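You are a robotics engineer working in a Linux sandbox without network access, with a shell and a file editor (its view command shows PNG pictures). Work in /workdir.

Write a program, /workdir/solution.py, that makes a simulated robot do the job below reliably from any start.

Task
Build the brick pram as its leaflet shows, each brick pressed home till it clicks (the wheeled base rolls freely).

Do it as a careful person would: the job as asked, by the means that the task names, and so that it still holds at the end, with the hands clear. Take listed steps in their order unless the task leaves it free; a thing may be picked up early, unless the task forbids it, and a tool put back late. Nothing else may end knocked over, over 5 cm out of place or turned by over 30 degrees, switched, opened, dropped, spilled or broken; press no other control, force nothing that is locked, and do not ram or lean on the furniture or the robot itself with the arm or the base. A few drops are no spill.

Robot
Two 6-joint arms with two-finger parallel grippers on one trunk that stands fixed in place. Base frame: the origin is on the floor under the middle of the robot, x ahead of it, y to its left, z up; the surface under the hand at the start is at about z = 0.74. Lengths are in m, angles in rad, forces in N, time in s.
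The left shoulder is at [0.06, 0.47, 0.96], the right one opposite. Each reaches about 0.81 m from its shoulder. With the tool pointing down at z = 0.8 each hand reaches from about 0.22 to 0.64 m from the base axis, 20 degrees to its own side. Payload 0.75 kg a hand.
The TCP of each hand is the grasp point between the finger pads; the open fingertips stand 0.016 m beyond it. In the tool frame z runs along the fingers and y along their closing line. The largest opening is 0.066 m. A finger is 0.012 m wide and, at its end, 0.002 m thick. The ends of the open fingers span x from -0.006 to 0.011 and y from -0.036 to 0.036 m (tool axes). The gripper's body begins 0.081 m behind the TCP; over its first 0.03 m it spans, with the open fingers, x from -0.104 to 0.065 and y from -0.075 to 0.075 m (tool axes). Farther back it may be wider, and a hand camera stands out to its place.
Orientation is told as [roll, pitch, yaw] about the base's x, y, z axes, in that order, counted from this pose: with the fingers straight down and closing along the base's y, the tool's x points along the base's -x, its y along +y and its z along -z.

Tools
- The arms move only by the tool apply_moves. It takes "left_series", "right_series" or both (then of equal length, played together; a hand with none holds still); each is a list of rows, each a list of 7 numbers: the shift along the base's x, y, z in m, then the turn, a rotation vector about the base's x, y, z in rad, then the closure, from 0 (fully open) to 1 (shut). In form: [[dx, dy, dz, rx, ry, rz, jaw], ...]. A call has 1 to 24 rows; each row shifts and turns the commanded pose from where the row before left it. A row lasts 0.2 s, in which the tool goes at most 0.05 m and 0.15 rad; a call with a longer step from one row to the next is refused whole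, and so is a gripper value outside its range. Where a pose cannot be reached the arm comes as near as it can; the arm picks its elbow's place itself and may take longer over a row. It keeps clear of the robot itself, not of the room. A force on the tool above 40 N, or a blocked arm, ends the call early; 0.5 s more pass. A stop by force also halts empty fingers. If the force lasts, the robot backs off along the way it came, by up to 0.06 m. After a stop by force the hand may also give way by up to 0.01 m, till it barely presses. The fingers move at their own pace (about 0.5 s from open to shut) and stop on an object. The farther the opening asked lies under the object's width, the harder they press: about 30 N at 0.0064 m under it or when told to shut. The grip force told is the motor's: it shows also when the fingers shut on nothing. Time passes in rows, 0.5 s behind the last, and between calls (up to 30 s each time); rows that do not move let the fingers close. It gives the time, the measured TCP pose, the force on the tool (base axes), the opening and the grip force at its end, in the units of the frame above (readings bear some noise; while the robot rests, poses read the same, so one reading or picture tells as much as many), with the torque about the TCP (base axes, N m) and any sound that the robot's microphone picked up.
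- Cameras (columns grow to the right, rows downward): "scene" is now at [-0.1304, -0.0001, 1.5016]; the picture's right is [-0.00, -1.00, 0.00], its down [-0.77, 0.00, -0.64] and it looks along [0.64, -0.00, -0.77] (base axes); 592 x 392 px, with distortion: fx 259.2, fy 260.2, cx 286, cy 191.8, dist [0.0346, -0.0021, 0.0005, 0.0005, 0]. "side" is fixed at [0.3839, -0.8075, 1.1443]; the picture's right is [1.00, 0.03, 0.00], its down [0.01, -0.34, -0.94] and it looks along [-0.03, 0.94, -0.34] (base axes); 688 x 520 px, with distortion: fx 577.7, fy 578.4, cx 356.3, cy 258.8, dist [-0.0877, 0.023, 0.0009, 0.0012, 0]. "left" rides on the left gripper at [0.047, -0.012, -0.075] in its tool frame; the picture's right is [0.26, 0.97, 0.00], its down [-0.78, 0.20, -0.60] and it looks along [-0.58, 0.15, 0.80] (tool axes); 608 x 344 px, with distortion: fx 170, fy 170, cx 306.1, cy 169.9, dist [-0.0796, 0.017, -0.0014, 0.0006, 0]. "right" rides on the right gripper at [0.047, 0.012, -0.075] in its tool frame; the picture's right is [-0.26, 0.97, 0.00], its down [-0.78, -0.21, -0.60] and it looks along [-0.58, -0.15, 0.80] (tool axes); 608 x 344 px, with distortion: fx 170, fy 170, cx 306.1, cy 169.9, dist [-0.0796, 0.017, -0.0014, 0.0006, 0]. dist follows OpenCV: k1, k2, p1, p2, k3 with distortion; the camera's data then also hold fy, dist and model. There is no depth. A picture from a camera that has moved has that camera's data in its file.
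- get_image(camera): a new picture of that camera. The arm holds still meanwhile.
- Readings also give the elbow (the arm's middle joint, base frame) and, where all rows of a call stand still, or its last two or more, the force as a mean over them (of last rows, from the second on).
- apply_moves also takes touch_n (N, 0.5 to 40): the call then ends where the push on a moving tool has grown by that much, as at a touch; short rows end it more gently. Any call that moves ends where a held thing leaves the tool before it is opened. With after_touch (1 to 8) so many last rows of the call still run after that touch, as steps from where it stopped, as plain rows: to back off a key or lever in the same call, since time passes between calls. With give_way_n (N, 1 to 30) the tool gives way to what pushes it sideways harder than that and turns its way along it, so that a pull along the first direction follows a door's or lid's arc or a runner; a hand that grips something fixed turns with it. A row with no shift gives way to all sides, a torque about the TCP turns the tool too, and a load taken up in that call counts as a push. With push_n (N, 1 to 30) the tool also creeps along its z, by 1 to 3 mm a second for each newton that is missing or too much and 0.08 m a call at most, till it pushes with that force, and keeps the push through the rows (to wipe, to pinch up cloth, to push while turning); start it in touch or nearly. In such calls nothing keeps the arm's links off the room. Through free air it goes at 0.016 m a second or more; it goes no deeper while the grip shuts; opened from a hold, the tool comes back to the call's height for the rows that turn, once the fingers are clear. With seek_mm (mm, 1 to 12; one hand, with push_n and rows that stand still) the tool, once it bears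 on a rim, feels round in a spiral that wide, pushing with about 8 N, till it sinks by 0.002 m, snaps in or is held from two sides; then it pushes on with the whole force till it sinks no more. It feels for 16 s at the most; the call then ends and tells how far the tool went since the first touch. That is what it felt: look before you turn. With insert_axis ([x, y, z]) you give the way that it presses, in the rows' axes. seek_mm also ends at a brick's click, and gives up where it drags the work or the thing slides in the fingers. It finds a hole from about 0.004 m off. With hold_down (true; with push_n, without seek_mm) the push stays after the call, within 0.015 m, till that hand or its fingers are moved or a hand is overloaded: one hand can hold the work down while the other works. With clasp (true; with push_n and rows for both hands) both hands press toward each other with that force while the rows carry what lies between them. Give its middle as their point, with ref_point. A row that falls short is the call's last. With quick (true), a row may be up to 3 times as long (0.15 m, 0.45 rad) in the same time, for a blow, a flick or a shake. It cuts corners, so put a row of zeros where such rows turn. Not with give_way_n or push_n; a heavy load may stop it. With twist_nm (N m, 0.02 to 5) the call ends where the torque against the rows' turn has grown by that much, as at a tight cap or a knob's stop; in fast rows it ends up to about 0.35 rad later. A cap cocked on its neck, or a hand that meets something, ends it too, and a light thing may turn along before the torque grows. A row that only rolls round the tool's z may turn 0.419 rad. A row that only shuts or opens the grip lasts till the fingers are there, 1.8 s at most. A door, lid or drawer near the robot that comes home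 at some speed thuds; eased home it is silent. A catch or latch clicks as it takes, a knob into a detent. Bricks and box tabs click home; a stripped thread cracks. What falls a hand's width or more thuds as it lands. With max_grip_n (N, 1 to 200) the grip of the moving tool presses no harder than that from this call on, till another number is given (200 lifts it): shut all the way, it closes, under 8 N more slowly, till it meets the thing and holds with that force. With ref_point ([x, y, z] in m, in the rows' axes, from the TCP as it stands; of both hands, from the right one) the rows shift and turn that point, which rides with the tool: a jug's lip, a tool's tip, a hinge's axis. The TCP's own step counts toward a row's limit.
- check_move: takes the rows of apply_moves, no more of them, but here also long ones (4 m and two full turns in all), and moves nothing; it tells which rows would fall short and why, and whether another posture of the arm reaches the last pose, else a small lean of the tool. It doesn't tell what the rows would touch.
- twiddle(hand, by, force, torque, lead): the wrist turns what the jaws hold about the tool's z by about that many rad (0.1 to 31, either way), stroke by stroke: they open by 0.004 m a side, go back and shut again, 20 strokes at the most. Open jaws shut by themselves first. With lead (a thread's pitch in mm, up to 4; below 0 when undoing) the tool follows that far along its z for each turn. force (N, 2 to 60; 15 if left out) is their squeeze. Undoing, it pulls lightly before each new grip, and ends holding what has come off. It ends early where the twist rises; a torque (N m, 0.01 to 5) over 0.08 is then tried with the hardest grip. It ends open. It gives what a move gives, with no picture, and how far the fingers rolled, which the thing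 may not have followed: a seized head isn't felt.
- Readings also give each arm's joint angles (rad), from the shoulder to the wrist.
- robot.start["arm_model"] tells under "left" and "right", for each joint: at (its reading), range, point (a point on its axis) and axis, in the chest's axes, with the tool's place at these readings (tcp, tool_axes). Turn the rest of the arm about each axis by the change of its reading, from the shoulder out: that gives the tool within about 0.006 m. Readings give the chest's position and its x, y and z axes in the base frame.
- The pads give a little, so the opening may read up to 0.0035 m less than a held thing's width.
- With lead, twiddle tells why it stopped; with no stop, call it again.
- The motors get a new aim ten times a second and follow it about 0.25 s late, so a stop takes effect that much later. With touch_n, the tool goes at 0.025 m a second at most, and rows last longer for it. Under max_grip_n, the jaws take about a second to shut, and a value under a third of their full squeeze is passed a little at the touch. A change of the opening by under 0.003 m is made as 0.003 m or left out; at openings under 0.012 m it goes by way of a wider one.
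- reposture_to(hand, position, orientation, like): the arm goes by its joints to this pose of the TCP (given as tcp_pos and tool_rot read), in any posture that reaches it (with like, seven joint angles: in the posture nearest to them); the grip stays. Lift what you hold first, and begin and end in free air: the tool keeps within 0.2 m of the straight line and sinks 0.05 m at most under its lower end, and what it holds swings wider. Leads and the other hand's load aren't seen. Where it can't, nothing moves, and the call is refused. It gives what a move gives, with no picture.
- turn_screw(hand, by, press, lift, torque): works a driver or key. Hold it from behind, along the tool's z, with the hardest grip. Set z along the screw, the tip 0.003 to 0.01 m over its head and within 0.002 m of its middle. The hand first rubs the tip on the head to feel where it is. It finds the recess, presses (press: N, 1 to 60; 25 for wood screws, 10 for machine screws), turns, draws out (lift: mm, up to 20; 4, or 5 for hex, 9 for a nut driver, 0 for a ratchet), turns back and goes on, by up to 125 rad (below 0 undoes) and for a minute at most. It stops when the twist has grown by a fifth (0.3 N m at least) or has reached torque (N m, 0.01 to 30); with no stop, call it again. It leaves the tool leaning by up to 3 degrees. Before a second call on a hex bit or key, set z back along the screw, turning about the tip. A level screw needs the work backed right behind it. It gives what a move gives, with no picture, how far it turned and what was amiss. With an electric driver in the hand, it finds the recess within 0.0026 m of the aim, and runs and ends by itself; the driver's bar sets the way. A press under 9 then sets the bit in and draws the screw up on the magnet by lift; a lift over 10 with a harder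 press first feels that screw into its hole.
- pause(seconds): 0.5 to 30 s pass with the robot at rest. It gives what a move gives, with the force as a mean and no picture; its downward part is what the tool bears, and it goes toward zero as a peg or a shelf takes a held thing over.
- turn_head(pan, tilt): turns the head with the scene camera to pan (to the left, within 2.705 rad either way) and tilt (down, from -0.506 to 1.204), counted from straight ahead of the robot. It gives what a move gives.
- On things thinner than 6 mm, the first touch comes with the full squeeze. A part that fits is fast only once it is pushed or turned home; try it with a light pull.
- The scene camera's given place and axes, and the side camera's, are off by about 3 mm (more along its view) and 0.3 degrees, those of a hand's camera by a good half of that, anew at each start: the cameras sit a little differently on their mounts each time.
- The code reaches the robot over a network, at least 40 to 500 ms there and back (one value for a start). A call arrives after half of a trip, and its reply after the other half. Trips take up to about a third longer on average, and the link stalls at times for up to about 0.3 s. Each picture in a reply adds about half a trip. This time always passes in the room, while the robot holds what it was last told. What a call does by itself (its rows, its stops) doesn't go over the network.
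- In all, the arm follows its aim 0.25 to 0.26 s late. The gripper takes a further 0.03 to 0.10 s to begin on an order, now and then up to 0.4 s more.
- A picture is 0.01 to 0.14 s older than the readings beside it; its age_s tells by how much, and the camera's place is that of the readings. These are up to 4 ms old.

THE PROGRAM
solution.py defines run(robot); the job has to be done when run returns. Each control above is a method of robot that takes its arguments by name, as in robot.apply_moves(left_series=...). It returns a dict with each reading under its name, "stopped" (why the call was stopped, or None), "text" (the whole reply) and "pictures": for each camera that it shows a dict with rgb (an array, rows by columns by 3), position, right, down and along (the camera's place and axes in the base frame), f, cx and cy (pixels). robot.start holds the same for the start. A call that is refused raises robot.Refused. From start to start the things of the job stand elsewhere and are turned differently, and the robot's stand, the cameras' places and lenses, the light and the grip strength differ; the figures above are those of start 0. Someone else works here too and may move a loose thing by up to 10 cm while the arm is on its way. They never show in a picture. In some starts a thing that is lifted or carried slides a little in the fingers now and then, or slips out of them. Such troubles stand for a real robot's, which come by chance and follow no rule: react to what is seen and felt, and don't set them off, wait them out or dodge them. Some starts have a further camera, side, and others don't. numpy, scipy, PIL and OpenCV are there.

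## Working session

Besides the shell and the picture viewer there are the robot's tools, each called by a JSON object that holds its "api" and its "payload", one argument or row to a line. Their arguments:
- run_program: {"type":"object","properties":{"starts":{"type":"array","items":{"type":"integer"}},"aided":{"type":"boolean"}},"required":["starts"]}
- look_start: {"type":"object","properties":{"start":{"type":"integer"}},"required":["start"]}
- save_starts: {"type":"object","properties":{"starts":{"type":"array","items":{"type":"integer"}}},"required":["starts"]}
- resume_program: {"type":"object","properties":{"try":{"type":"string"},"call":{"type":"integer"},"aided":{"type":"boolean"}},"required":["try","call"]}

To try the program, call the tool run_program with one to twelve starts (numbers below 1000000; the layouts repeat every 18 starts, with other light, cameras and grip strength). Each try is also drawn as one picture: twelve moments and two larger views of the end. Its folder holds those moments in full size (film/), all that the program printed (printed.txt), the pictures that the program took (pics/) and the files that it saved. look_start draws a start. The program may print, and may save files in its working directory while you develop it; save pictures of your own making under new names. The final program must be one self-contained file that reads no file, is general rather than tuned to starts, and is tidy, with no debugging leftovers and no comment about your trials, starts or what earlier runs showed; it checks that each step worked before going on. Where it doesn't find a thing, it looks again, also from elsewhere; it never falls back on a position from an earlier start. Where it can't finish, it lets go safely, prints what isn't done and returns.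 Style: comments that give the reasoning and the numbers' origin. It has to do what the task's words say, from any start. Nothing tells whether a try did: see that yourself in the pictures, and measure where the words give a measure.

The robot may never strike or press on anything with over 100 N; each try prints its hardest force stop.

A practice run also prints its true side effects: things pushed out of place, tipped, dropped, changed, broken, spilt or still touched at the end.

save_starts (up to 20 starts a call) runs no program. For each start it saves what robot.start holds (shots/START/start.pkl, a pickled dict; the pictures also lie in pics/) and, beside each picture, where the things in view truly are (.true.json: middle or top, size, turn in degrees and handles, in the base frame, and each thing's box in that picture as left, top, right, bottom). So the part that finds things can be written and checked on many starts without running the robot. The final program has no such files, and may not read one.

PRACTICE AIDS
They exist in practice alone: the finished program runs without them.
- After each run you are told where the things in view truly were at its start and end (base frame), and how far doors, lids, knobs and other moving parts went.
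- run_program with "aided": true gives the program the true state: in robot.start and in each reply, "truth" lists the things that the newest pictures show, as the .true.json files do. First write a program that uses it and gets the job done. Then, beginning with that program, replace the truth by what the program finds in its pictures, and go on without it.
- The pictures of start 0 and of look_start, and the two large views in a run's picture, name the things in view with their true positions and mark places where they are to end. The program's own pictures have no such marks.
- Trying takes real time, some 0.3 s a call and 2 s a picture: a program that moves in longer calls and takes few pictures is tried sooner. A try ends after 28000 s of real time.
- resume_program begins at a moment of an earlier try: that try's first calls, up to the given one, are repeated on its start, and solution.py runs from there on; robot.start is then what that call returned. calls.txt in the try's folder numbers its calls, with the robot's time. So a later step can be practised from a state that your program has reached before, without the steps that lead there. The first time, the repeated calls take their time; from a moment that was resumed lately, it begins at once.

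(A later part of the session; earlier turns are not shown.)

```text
truly, at the start (base frame, m): dark grey wheeled base middle [0.56, 0.02, 0.767], turned 0.0 degrees; blue two-by-four brick middle [0.519, -0.333, 0.761], turned 81.0 degrees; white two-by-four brick middle [0.477, 0.242, 0.761], turned 91.0 degrees; blue two-by-four brick middle [0.541, 0.212, 0.761], turned 93.0 degrees; white two-by-two brick middle [0.543, 0.36, 0.761], turned 94.0 degrees; pink two-by-two building plate middle [0.546, 0.293, 0.754], turned 86.0 degrees; blue one-by-four brick middle [0.561, -0.222, 0.761], turned -54.0 degrees; blue one-by-four brick middle [0.419, -0.152, 0.761], turned 91.0 degrees; red two-by-four brick middle [0.546, -0.148, 0.761], turned 91.0 degrees; red two-by-four brick middle [0.48, 0.341, 0.761], turned 91.0 degrees; red two-by-four sloped brick middle [0.478, -0.151, 0.761], turned 2.0 degrees; yellow round brick middle [0.423, 0.37, 0.761], turned -91.0 degrees; yellow round brick middle [0.41, -0.281, 0.761], turned 142.0 degrees; yellow one-by-four brick middle [0.419, 0.192, 0.761], turned 90.0 degrees; black one-by-four building plate middle [0.421, 0.294, 0.754], turned -92.0 degrees; toy wheel middle [0.527, 0.06, 0.763], turned to 0.0 degrees (shut 0.0, open 360.0)
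truly, at the end (base frame, m): dark grey wheeled base middle [0.451, 0.019, 0.767], turned -1.0 degrees; blue two-by-four brick middle [0.419, 0.02, 0.793], turned 89.0 degrees; white two-by-four brick middle [0.451, 0.019, 0.793], turned 89.0 degrees; blue two-by-four brick middle [0.483, 0.018, 0.793], turned 89.0 degrees; white two-by-two brick middle [0.451, 0.019, 0.812], turned 89.0 degrees; pink two-by-two building plate middle [0.483, 0.018, 0.805], turned 89.0 degrees; blue one-by-four brick middle [0.468, 0.043, 0.812], turned -1.0 degrees; blue one-by-four brick middle [0.467, -0.005, 0.812], turned -1.0 degrees; red two-by-four brick middle [0.419, 0.02, 0.812], turned 89.0 degrees; red two-by-four brick middle [0.419, 0.02, 0.831], turned 89.0 degrees; red two-by-four sloped brick middle [0.419, 0.02, 0.85], turned 179.0 degrees; yellow round brick middle [0.492, 0.042, 0.831], turned -103.0 degrees; yellow round brick middle [0.491, -0.006, 0.831], turned 131.0 degrees; yellow one-by-four brick middle [0.491, 0.018, 0.85], turned 89.0 degrees; black one-by-four building plate middle [0.491, 0.018, 0.863], turned -91.0 degrees
truly, parts that move: toy wheel turns from 0 (shut) to 360 (open) degrees: 0 at the start, -104.6 to 16 on the way, -83.3 at the end
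Fitted the blue 2x4 of step 2.
Fitted the white 2x4 of step 2.
Fitted the blue 2x4 of step 2.
Fitted the pink 2x2 plate of step 3.
Fitted the white 2x2 of step 3.
Fitted the blue 1x4 of step 4.
Fitted the blue 1x4 of step 4.
Fitted the red 2x4 of step 5.
Fitted the red 2x4 of step 6.
Fitted the red slope of step 7.
Fitted the yellow round of step 8.
Fitted the yellow round of step 8.
Fitted the yellow 1x4 of step 9.
Fitted the black 1x4 plate of step 10.
The pram is built.

start 101: the program ran to its end; ended at 316 s after 198 calls; force stops 0; side effects: none; picture: runs/047_start101/film.png
truly, at the start (base frame, m): dark grey wheeled base middle [0.56, -0.03, 0.767], turned 0.0 degrees; blue two-by-four brick middle [0.537, -0.336, 0.761], turned 108.0 degrees; white two-by-four brick middle [0.477, 0.192, 0.761], turned 91.0 degrees; blue two-by-four brick middle [0.541, 0.163, 0.761], turned 93.0 degrees; white two-by-two brick middle [0.543, 0.311, 0.761], turned 94.0 degrees; pink two-by-two building plate middle [0.546, 0.243, 0.754], turned 86.0 degrees; blue one-by-four brick middle [0.42, -0.298, 0.761], turned 88.0 degrees; blue one-by-four brick middle [0.419, -0.202, 0.761], turned 91.0 degrees; red two-by-four brick middle [0.546, -0.197, 0.761], turned 91.0 degrees; red two-by-four brick middle [0.479, 0.291, 0.761], turned 91.0 degrees; red two-by-four sloped brick middle [0.478, -0.201, 0.761], turned 2.0 degrees; yellow round brick middle [0.423, 0.32, 0.761], turned -91.0 degrees; yellow round brick middle [0.52, -0.273, 0.761], turned 121.0 degrees; yellow one-by-four brick middle [0.419, 0.143, 0.761], turned 90.0 degrees; black one-by-four building plate middle [0.421, 0.244, 0.754], turned -92.0 degrees; toy wheel middle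 [0.527, 0.01, 0.763], turned to 0.0 degrees (shut 0.0, open 360.0)
truly, at the end (base frame, m): dark grey wheeled base middle [0.498, 0.112, 0.779], turned -5.0 degrees; blue two-by-four brick middle [0.519, 0.111, 0.814], turned 86.0 degrees; white two-by-four brick middle [0.489, 0.113, 0.802], turned 86.0 degrees; blue two-by-four brick middle [0.541, 0.163, 0.761], turned 93.0 degrees; white two-by-two brick middle [0.543, 0.311, 0.761], turned 94.0 degrees; pink two-by-two building plate middle [0.546, 0.243, 0.754], turned 86.0 degrees; blue one-by-four brick middle [0.42, -0.298, 0.761], turned 88.0 degrees; blue one-by-four brick middle [0.419, -0.202, 0.761], turned 91.0 degrees; red two-by-four brick middle [0.546, -0.197, 0.761], turned 91.0 degrees; red two-by-four brick middle [0.479, 0.291, 0.761], turned 91.0 degrees; red two-by-four sloped brick middle [0.478, -0.201, 0.761], turned 2.0 degrees; yellow round brick middle [0.423, 0.32, 0.761], turned -91.0 degrees; yellow round brick middle [0.52, -0.273, 0.761], turned 121.0 degrees; yellow one-by-four brick middle [0.419, 0.143, 0.761], turned 90.0 degrees; black one-by-four building plate middle [0.421, 0.244, 0.754], turned -92.0 degrees; toy wheel middle [0.472, 0.155, 0.763], turned to -35.3 degrees (shut 0.0, open 360.0)
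truly, parts that move: toy wheel turns from 0 (shut) to 360 (open) degrees: 0 at the start, -50 to 17.1 on the way, -35.3 at the end
Fitted the blue 2x4 of step 2.
Setback at the white 2x4 of step 2: it is not where it was.
Setback at the white 2x4 of step 2: it is not where it was.
Setback at the white 2x4 of step 2: the pram is not in view.
Setback at the white 2x4 of step 2: the pram is not in view.
Setback at the white 2x4 of step 2: the pram is not in view.
Setback at the white 2x4 of step 2: the pram is not in view.
Setback at the white 2x4 of step 2: the pram is not in view.
Setback at the white 2x4 of step 2: the pram is not in view.
Setback at the white 2x4 of step 2: the pram is not in view.
Setback at the white 2x4 of step 2: the pram is not in view.
Setback at the white 2x4 of step 2: the pram is not in view.
Setback at the white 2x4 of step 2: the pram is not in view.
Setback at the white 2x4 of step 2: the pram is not in view.
Setback at the white 2x4 of step 2: the pram is not in view.
Setback at the white 2x4 of step 2: the pram is not in view.
Setback at the white 2x4 of step 2: the pram is not in view.
Setback at the white 2x4 of step 2: the pram is not in view.
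Setback at the white 2x4 of step 2: the pram is not in view.
Setback at the white 2x4 of step 2: the pram is not in view.
Setback at the white 2x4 of step 2: the pram is not in view.
Not fitted: white 2x4 of step 2, blue 2x4 of step 2, pink 2x2 plate of step 3, white 2x2 of step 3, blue 1x4 of step 4, blue 1x4 of step 4, red 2x4 of step 5, red 2x4 of step 6, red slope of step 7, yellow round of step 8, yellow round of step 8, yellow 1x4 of step 9, black 1x4 plate of step 10

start 102: the program ran to its end; ended at 1763 s after 1303 calls; force stops 1, the hardest at 41 N; side effects: none; picture: runs/047_start102/film.png
truly, at the start (base frame, m): dark grey wheeled base middle [0.51, 0.02, 0.767], turned 0.0 degrees; blue two-by-four brick middle [0.483, -0.321, 0.761], turned -153.0 degrees; white two-by-four brick middle [0.427, 0.242, 0.761], turned 91.0 degrees; blue two-by-four brick middle [0.491, 0.213, 0.761], turned 93.0 degrees; white two-by-two brick middle [0.493, 0.361, 0.761], turned 94.0 degrees; pink two-by-two building plate middle [0.496, 0.293, 0.754], turned 86.0 degrees; blue one-by-four brick middle [0.37, -0.248, 0.761], turned 88.0 degrees; blue one-by-four brick middle [0.369, -0.152, 0.761], turned 91.0 degrees; red two-by-four brick middle [0.496, -0.147, 0.761], turned 91.0 degrees; red two-by-four brick middle [0.429, 0.341, 0.761], turned 91.0 degrees; red two-by-four sloped brick middle [0.428, -0.151, 0.761], turned 2.0 degrees; yellow round brick middle [0.373, 0.37, 0.761], turned -91.0 degrees; yellow round brick middle [0.41, -0.432, 0.752], turned 158.0 degrees; yellow one-by-four brick middle [0.369, 0.193, 0.761], turned 90.0 degrees; black one-by-four building plate middle [0.371, 0.294, 0.754], turned -92.0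 degrees; toy wheel middle [0.477, 0.06, 0.763], turned to 0.0 degrees (shut 0.0, open 360.0)
truly, at the end (base frame, m): dark grey wheeled base middle [0.409, -0.001, 0.767], turned -3.0 degrees; blue two-by-four brick middle [0.377, 0.0, 0.793], turned -93.0 degrees; white two-by-four brick middle [0.409, -0.001, 0.793], turned 87.0 degrees; blue two-by-four brick middle [0.441, -0.003, 0.793], turned 87.0 degrees; white two-by-two brick middle [0.409, -0.001, 0.812], turned 87.0 degrees; pink two-by-two building plate middle [0.441, -0.003, 0.805], turned 87.0 degrees; blue one-by-four brick middle [0.426, 0.022, 0.812], turned 177.0 degrees; blue one-by-four brick middle [0.423, -0.026, 0.812], turned -3.0 degrees; red two-by-four brick middle [0.377, 0.0, 0.812], turned 87.0 degrees; red two-by-four brick middle [0.377, 0.0, 0.831], turned 87.0 degrees; red two-by-four sloped brick middle [0.377, 0.0, 0.85], turned 177.0 degrees; yellow round brick middle [0.45, 0.021, 0.831], turned -106.0 degrees; yellow round brick middle [0.41, -0.432, 0.752], turned 158.0 degrees; yellow one-by-four brick middle [0.388, 0.206, 0.761], turned 95.0 degrees; black one-by-four building plate middle [0.371, 0.294, 0.754], turned -92.0 degrees
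truly, parts that move: toy wheel turns from 0 (shut) to 360 (open) degrees: 0 at the start, -91.5 to 321.7 on the way, 67 at the end
Fitted the blue 2x4 of step 2.
Fitted the white 2x4 of step 2.
Fitted the blue 2x4 of step 2.
Fitted the pink 2x2 plate of step 3.
Fitted the white 2x2 of step 3.
Fitted the blue 1x4 of step 4.
Fitted the blue 1x4 of step 4.
Fitted the red 2x4 of step 5.
Fitted the red 2x4 of step 6.
Fitted the red slope of step 7.
Fitted the yellow round of step 8.
Setback at the yellow round of step 8: from close by it is a yellow 1x4 that lies otherwise.
Setback at the yellow round of step 8: it does not lie level.
Setback at the yellow round of step 8: it is no longer where it was.
Setback at the yellow round of step 8: the brick does not go onto its studs.
Fitted the yellow round of step 8.
Setback at the yellow round of step 8: it is not where it was.
Setback at the yellow round of step 8: from close by it is a yellow 1x4 that lies otherwise.
Setback at the yellow round of step 8: it is no longer where it was.
Setback at the yellow round of step 8: from close by it is a yellow 1x4 that lies otherwise.
Setback at the yellow round of step 8: it is no longer where it was.
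Setback at the yellow round of step 8: it is not where it was.
Setback at the yellow round of step 8: from close by it is a yellow 1x4 that lies otherwise.
Setback at the yellow round of step 8: from close by it is a yellow round that lies otherwise.
Setback at the yellow round of step 8: it is no longer where it was.
Setback at the yellow round of step 8: from close by it is a yellow 1x4 that lies otherwise.
Setback at the yellow round of step 8: it is no longer where it was.
Setback at the yellow round of step 8: from close by it is a yellow round that lies otherwise.
Setback at the yellow round of step 8: it is no longer where it was.
Not fitted: yellow round of step 8, yellow 1x4 of step 9, black 1x4 plate of step 10

start 103: the program ran to its end; ended at 1455 s after 1166 calls; force stops 0; side effects: none; picture: runs/047_start103/film.png
truly, at the start (base frame, m): dark grey wheeled base middle [0.46, -0.13, 0.767], turned 0.0 degrees; blue two-by-four brick middle [0.398, -0.481, 0.761], turned 78.0 degrees; white two-by-four brick middle [0.377, 0.092, 0.761], turned 91.0 degrees; blue two-by-four brick middle [0.441, 0.062, 0.761], turned 93.0 degrees; white two-by-two brick middle [0.443, 0.21, 0.761], turned 94.0 degrees; pink two-by-two building plate middle [0.446, 0.143, 0.754], turned 86.0 degrees; blue one-by-four brick middle [0.32, -0.398, 0.761], turned 87.0 degrees; blue one-by-four brick middle [0.319, -0.302, 0.761], turned 91.0 degrees; red two-by-four brick middle [0.446, -0.298, 0.761], turned 91.0 degrees; red two-by-four brick middle [0.38, 0.191, 0.761], turned 91.0 degrees; red two-by-four sloped brick middle [0.378, -0.301, 0.761], turned 2.0 degrees; yellow round brick middle [0.323, 0.22, 0.761], turned -91.0 degrees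; yellow round brick middle [0.367, -0.574, 0.752], turned -89.0 degrees; yellow one-by-four brick middle [0.319, 0.042, 0.761], turned 90.0 degrees; black one-by-four building plate middle [0.321, 0.144, 0.754], turned -92.0 degrees; toy wheel middle [0.427, -0.09, 0.763], turned to 0.0 degrees (shut 0.0, open 360.0)
truly, at the end (base frame, m): dark grey wheeled base middle [0.398, 0.003, 0.767], turned -3.0 degrees; blue two-by-four brick middle [0.43, 0.002, 0.793], turned 87.0 degrees; white two-by-four brick middle [0.398, 0.003, 0.793], turned 87.0 degrees; blue two-by-four brick middle [0.366, 0.005, 0.793], turned 87.0 degrees; white two-by-two brick middle [0.398, 0.003, 0.812], turned 87.0 degrees; pink two-by-two building plate middle [0.43, 0.002, 0.806], turned 87.0 degrees; blue one-by-four brick middle [0.415, 0.026, 0.812], turned -3.0 degrees; blue one-by-four brick middle [0.413, -0.022, 0.812], turned 177.0 degrees; red two-by-four brick middle [0.366, 0.005, 0.812], turned 87.0 degrees; red two-by-four brick middle [0.366, 0.005, 0.831], turned 87.0 degrees; red two-by-four sloped brick middle [0.366, 0.005, 0.85], turned 177.0 degrees; yellow round brick middle [0.439, 0.025, 0.831], turned -87.0 degrees; yellow round brick middle [0.437, -0.024, 0.831], turned -85.0 degrees; yellow one-by-four brick middle [0.438, 0.002, 0.853], turned 87.0 degrees; black one-by-four building plate middle [0.438, 0.003, 0.865], turned -93.0 degrees
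truly, parts that move: toy wheel turns from 0 (shut) to 360 (open) degrees: 0 at the start, -226.8 to 7.6 on the way, -184 at the end
Fitted the blue 2x4 of step 2.
Fitted the white 2x4 of step 2.
Setback at the blue 2x4 of step 2: it is not where it was.
Fitted the blue 2x4 of step 2.
Fitted the pink 2x2 plate of step 3.
Fitted the white 2x2 of step 3.
Fitted the blue 1x4 of step 4.
Fitted the blue 1x4 of step 4.
Fitted the red 2x4 of step 5.
Fitted the red 2x4 of step 6.
Fitted the red slope of step 7.
Setback at the yellow round of step 8: too little of it is in view.
Fitted the yellow round of step 8.
Fitted the yellow round of step 8.
Fitted the yellow 1x4 of step 9.
Fitted the black 1x4 plate of step 10.
The pram is built.

start 107: the program ran to its end; ended at 1600 s after 1173 calls; force stops 0; side effects: none; picture: runs/047_start107/film.png
truly, at the start (base frame, m): dark grey wheeled base middle [0.424, 0.069, 0.767], turned 1.0 degrees; blue two-by-four brick middle [0.326, -0.245, 0.761], turned -139.0 degrees; white two-by-four brick middle [0.337, 0.29, 0.761], turned 92.0 degrees; blue two-by-four brick middle [0.402, 0.261, 0.761], turned 94.0 degrees; white two-by-two brick middle [0.401, 0.409, 0.761], turned 95.0 degrees; pink two-by-two building plate middle [0.406, 0.342, 0.754], turned 87.0 degrees; blue one-by-four brick middle [0.412, -0.175, 0.761], turned 40.0 degrees; blue one-by-four brick middle [0.286, -0.105, 0.761], turned 92.0 degrees; red two-by-four brick middle [0.413, -0.098, 0.761], turned 92.0 degrees; red two-by-four brick middle [0.338, 0.389, 0.761], turned 92.0 degrees; red two-by-four sloped brick middle [0.345, -0.103, 0.761], turned 3.0 degrees; yellow round brick middle [0.281, 0.417, 0.761],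 turned -90.0 degrees; yellow round brick middle [0.275, -0.347, 0.752], turned -19.0 degrees; yellow one-by-four brick middle [0.28, 0.239, 0.761], turned 91.0 degrees; black one-by-four building plate middle [0.281, 0.341, 0.754], turned -91.0 degrees; toy wheel middle [0.39, 0.109, 0.763], turned to 0.0 degrees (shut 0.0, open 360.0)
truly, at the end (base frame, m): dark grey wheeled base middle [0.401, 0.012, 0.767], turned 4.0 degrees; blue two-by-four brick middle [0.369, 0.01, 0.793], turned 94.0 degrees; white two-by-four brick middle [0.401, 0.012, 0.793], turned 94.0 degrees; blue two-by-four brick middle [0.433, 0.015, 0.793], turned 94.0 degrees; white two-by-two brick middle [0.401, 0.012, 0.812], turned -176.0 degrees; pink two-by-two building plate middle [0.433, 0.015, 0.805], turned 94.0 degrees; blue one-by-four brick middle [0.418, -0.01, 0.812], turned 4.0 degrees; blue one-by-four brick middle [0.415, 0.037, 0.812], turned -176.0 degrees; red two-by-four brick middle [0.369, 0.01, 0.812], turned 94.0 degrees; red two-by-four brick middle [0.369, 0.01, 0.831], turned 94.0 degrees; red two-by-four sloped brick middle [0.369, 0.01, 0.85], turned -176.0 degrees; yellow round brick middle [0.439, 0.039, 0.831], turned -81.0 degrees; yellow round brick middle [0.442, -0.009, 0.831], turned -23.0 degrees; yellow one-by-four brick middle [0.441, 0.015, 0.85], turned 94.0 degrees; black one-by-four building plate middle [0.441, 0.015, 0.863], turned -86.0 degrees
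truly, parts that move: toy wheel turns from 0 (shut) to 360 (open) degrees: 0 at the start, -76.2 to 202.5 on the way, -56.8 at the end
Fitted the blue 2x4 of step 2.
Fitted the white 2x4 of step 2.
Fitted the blue 2x4 of step 2.
Fitted the pink 2x2 plate of step 3.
Fitted the white 2x2 of step 3.
Fitted the blue 1x4 of step 4.
Fitted the blue 1x4 of step 4.
Fitted the red 2x4 of step 5.
Fitted the red 2x4 of step 6.
Fitted the red slope of step 7.
Fitted the yellow round of step 8.
Fitted the yellow round of step 8.
Fitted the yellow 1x4 of step 9.
Fitted the black 1x4 plate of step 10.
The pram is built.
```

```bash
cd /workdir; ls; wc -l src/*.py; cat build.sh; ls tries 2>/dev/null | tail -15; cat tmp/seg.sh
```

```text
__pycache__
build.sh
mkdev.sh
pics
pram.py
runs
shots
solution.py
src
src_036
src_038
src_041
src_042
src_044
src_045
src_046
src_047
start0
tmp
    96 src/a_head.py
   290 src/b_shapes.py
   293 src/c_vision.py
   236 src/d_survey.py
   271 src/e_arm.py
   117 src/f_hand.py
   315 src/g_plan.py
   666 src/h_skills.py
   121 src/i_main.py
  2405 total
cd /workdir; cat src/[a-z]_*.py | python -c "import sys; print(sys.stdin.read().rstrip())" > pram.py
awk -v a=${2:-0} '$1>=a && /get_image|reposture/ {printf "%s%s ", $1, ($4=="reposture_to"?"P\n":"")}' runs/$1/calls.txt
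```

```bash
cd /workdir; cat src/d_survey.py
```

```text
# ---------------------------------------------------------------------------------------------
# The table as the scene camera sees it
# ---------------------------------------------------------------------------------------------

TABLE_Z = 0.74                  # as the task gives it
BOARD_Z = TABLE_Z + 9 * MM      # the board on which the set is laid out
# The part of the table that the arms reach, beyond the robot's own platform (x from, x to, y).
REACH_NEAR, REACH_FAR, REACH_WIDE = 0.19, 0.74, 0.70
PLATFORM_Z = 0.85
CLEAR_Z = BOARD_Z + 0.16        # with its TCP this high a hand passes over the finished pram


def meets_platform(points):
    return ((points[:, 0] < REACH_NEAR) & (points[:, 2] < PLATFORM_Z)).any()


class Item:
    """A loose brick.  inspected: a hand camera has seen which one it is and how it lies, and
    that overrules the scene camera.  riding: it lies on the pram."""

    def __init__(self, kind, T, inspected=False, riding=False):
        self.kind, self.pose, self.inspected, self.riding = kind, T, inspected, riding
        self.shape = SHAPES[kind]

    def middle(self):
        return apply(self.pose, Z * self.kind.height / 2)

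    def upright(self):
        return self.pose[2, 2] > 0.9


class Table:
    def __init__(self):
        self.board = None               # its corners (x, y)
        self.built = []                 # the slots that are filled
        self.pram = pram_shape([])
        self.pram_pose = None
        self.items = []
        self.doubtful = None            # a slot whose brick may have been left on the pram
        self.rider = None               # that brick's pose on the pram, if it lies there loose
        self.phantoms = []              # items that a hand camera did not find

    def inside_board(self, point):
        """The point's distance from the board's edge; below 0 beside the board."""
        return cv2.pointPolygonTest(self.board, (float(point[0]), float(point[1])), True)

    def level(self, point):
        return BOARD_Z if self.inside_board(point) > 0 else TABLE_Z

    def wheel_margin(self):
        return min(map(self.inside_board, apply(self.pram_pose, TREADS)))

    def on_wheels(self, T):
        """The pram's pose T, set down on its wheels, which may have rolled off the board."""
        T = levelled(T)
        heights = [BOARD_Z if self.inside_board(tread) > -5 * MM else TABLE_Z
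                   for tread in apply(T, TREADS)]
        along, across, T[2, 3] = np.linalg.lstsq(np.c_[TREADS[:, :2], np.ones(4)], heights,
                                                 rcond=None)[0]
        return T @ pose(turn((across, -along, 0))) @ pose(p=Z * DECK_HEIGHT)

    def is_clear(self, grip, T, ignore=None, margin=3 * MM):
        """Whether the open gripper gets down to a thing at T without touching anything else."""
        points = apply(T @ grip.tool, gripper_points(grip.opening))
        points = np.vstack([points + Z * height for height in (0, 12 * MM)])
        if points[:, 2].min() < TABLE_Z or meets_platform(points):
            return False
        things = [(item.shape, item.pose) for item in self.items if item is not ignore]
        if ignore is not self.pram:
            things.append((self.pram, self.pram_pose))
        for shape, at in things:
            near = points[(np.linalg.norm(points - at[:3, 3], axis=1) < 0.11)
                          & (points[:, 2] < apply(at, shape.corners())[:, 2].max() + 0.01)]
            if len(near) and shape.distance(apply(inverse(at), near)).min() < margin:
                return False
        return True

    def is_free(self, shape, T, ignore, margin):
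        """Whether the shape can stand at T, on the board and apart from everything else."""
        corners = apply(T, shape.corners())
        outline = cv2.convexHull(np.float32(corners[:, :2]))[:, 0]
        if min(self.inside_board(corner) for corner in outline) < 12 * MM:
            return False
        others = [apply(item.pose, item.shape.corners())
                  for item in self.items if item is not ignore]
        if ignore is not self.pram:
            others.append(apply(self.pram_pose, self.pram.corners()))
        for other in others:
            theirs = cv2.convexHull(np.float32(other[:, :2]))[:, 0]
            for polygon, points in ((outline, theirs), (theirs, outline)):
                if any(cv2.pointPolygonTest(polygon, point.tolist(), True) > -margin
                       for point in points):
                    return False
        return True

    def missing(self):
        return [slot for line in LEAFLET for slot in line if slot not in self.built]

    def fill(self, slot):
        print(f"Fitted the {slot}.")
        self.built.append(slot)
        self.pram = pram_shape(self.built)
        self.doubtful, self.phantoms = None, []

    def doubt_last(self):
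        """Has the brick that was fitted last looked at again."""
        self.doubtful = self.built.pop() if self.built else None
        self.pram = pram_shape(self.built)

    def pram_shapes(self):
        """What the pram may look like."""
        return [self.pram] + ([pram_shape(self.built + [self.doubtful])] if self.doubtful else [])

    def survey(self, view):
        self._limit(view, REACH_FAR)
        colour = view.board_colour()
        if colour is None:
            raise Setback("the board is not in view")
        view.sort_colours(colour)
        self._find_board(view)
        self._limit(view, self.board[:, 0].max() + 0.02)    # the leaflet lies behind the board
        board, off_board = self._patch(view, "board"), np.ones_like(view.blind)
        fill_hull(off_board, board, 0)
        top = np.vstack([self._patch(view, "table", 0.15), board])
        view.blind[:] = 1
        fill_hull(view.blind, top, 0)
        self._find_pram(view)
        taken = grown(view.silhouette(self.pram, self.pram_pose), 1) + grown(view.blind, 1)
        view.blind[:] = 0
        for phantom in self.phantoms:
            view.colours[phantom.kind.colour] *= 1 - view.silhouette(phantom.shape, phantom.pose)
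        known, self.items = self.items, []
        for colour in ("blue", "red", "pink", "yellow", "white", "dark"):
            if colour == "dark":    # as are the pram's shadow and the blurred border of blue
                shadow = pram_shape([]), moved(self.pram_pose, Z * (DECK_THICKNESS - DECK_HEIGHT))
                blue = [(it.shape, it.pose) for it in self.items if it.kind.colour == "blue"]
                taken += sum(grown(view.silhouette(*thing), 2) for thing in [shadow] + blue)
                # The table looks dark in the board's shade, so it counts only if the board shows
                # less than the 40 pixels of half a plate.
                if (view.colours[colour] * (taken + off_board == 0)).sum() > 40:
                    taken += off_board
            view.colours[colour] *= taken == 0
            self._find_bricks(view, colour, known)

    def search(self, view):
        """Adds the bricks of the next one's colour that a hand camera sees near the board."""
        colour, known, self.items = self.missing()[0].kind.colour, self.items, []
        view.blind = np.maximum(view.blind, grown(view.silhouette(self.pram, self.pram_pose), 8))
        view.colours[colour] *= 1 - view.blind
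        self._find_bricks(view, colour, known)
        found = [item for item in self.items if self.inside_board(item.middle()) > -0.1]
        self.items = found + [old for old in known if old.kind.colour != colour or all(
            np.linalg.norm(old.middle() - item.middle()) > 0.025 for item in found)]

    @staticmethod
    def _limit(view, far):
        corners = [(x, y * REACH_WIDE, TABLE_Z) for x in (REACH_NEAR, far) for y in (-1, 0, 1)]
        view.blind[:] = 1
        fill_hull(view.blind, view.project(np.eye(4), np.array(corners)), 0)

    @staticmethod
    def _patch(view, colour, share=1):
        """The border of a colour's largest patch, and of those with this share of its size."""
        mask = np.uint8(view.colours[colour] * (1 - view.blind) > 0.5)
        mask = cv2.morphologyEx(mask, cv2.MORPH_OPEN, np.ones((3, 3), np.uint8))
        _, labels = cv2.connectedComponents(grown(mask, 2))
        sizes = np.bincount(labels[mask > 0], minlength=1)
        if sizes.max() < 1000:
            raise Setback(f"the {colour} is not in view")
        large = np.isin(labels, np.flatnonzero(sizes >= share * sizes.max()))
        return cv2.convexHull(cv2.findNonZero(mask * large))[:, 0]

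    def _find_board(self, view):
        border = self._patch(view, "board")
        points = np.float32([view.on_level(pixel, BOARD_Z)[:2] for pixel in border])
        self.board = cv2.boxPoints(cv2.minAreaRect(points))

    def _find_pram(self, view):
        if self.pram_pose is None:
            self.pram_pose = pose(p=(*self.board.mean(0), BOARD_Z + DECK_HEIGHT))
        # The bare base looks the same from both ends; its end next to the robot gets the hood.
        widest, sightings = 180 if len(self.built) > 3 else 80, []
        for shape in self.pram_shapes():
            sighting = Sighting(self.pram_pose, 0, 0)
            for yaws, radius in (([0], 0.3), (range(-widest, widest + 1, 10), 0.03),
                                 (range(-6, 7, 2), 0.01)):
                sighting = spot(view, shape, sighting.pose, np.array(yaws) * DEG, radius)
            sightings.append(sighting)
        best = max(sightings, key=lambda sighting: sighting.score)
        if best.fill < (0 if self.doubtful else 0.3):
            raise Setback("the pram is not in view")
        self.pram_pose = self.on_wheels(best.pose)

    def _patch_fits(self, view, pixel, kinds):
        """How well each kind of brick explains the patch round a pixel."""
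        fits = {}
        for kind in dict.fromkeys(kinds):
            point = view.on_level(pixel, BOARD_Z + BRICK / 2)
            point = view.on_level(pixel, self.level(point) + kind.height / 2)
            sighting = Sighting(pose(p=point - Z * kind.height / 2), 0, 0)
            span = 360 // len(symmetries(kind))
            for yaws, radius in ((range(0, span, 15), 0.02), (range(-9, 10, 3), 0.004)):
                sighting = spot(view, SHAPES[kind], sighting.pose, np.array(yaws) * DEG, radius)
            fits[kind] = sighting
        return fits

    def _find_bricks(self, view, colour, known):
        """Peels a colour's patches off the picture, the largest first, and then deals the
        missing bricks out to them so that they fit best on the whole."""
        kinds = [slot.kind for slot in self.missing() if slot.kind.colour == colour]
        for item in known:
            if item.inspected and item.kind in kinds:
                kinds.remove(item.kind)
                self.items.append(item)
                view.colours[colour] *= 1 - grown(view.silhouette(item.shape, item.pose), 3)
        places = []
        for _ in range(len(kinds) + 6 if kinds else 0):
            patches = np.uint8(cv2.blur(view.colours[colour], (3, 3)) > 0.4)
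            count, labels, stats, _ = cv2.connectedComponentsWithStats(patches)
            if count < 2:
                break
            patch = labels == 1 + stats[1:, cv2.CC_STAT_AREA].argmax()
            fits = self._patch_fits(view, np.argwhere(patch).mean(0)[::-1], kinds)
            kind = max(fits, key=lambda kind: fits[kind].score)
            covered = grown(view.silhouette(SHAPES[kind], fits[kind].pose), 2)
            if fits[kind].fill > -0.3 and covered[patch].any():
                places.append(fits)
            else:
                covered = grown(np.float32(patch), 1)
            view.colours[colour] *= 1 - covered
        if places:
            scores = [[fits[kind].score for kind in kinds] for fits in places]
            self.items += [Item(kinds[j], places[i][kinds[j]].pose)
                           for i, j in zip(*linear_sum_assignment(scores, maximize=True))]
```

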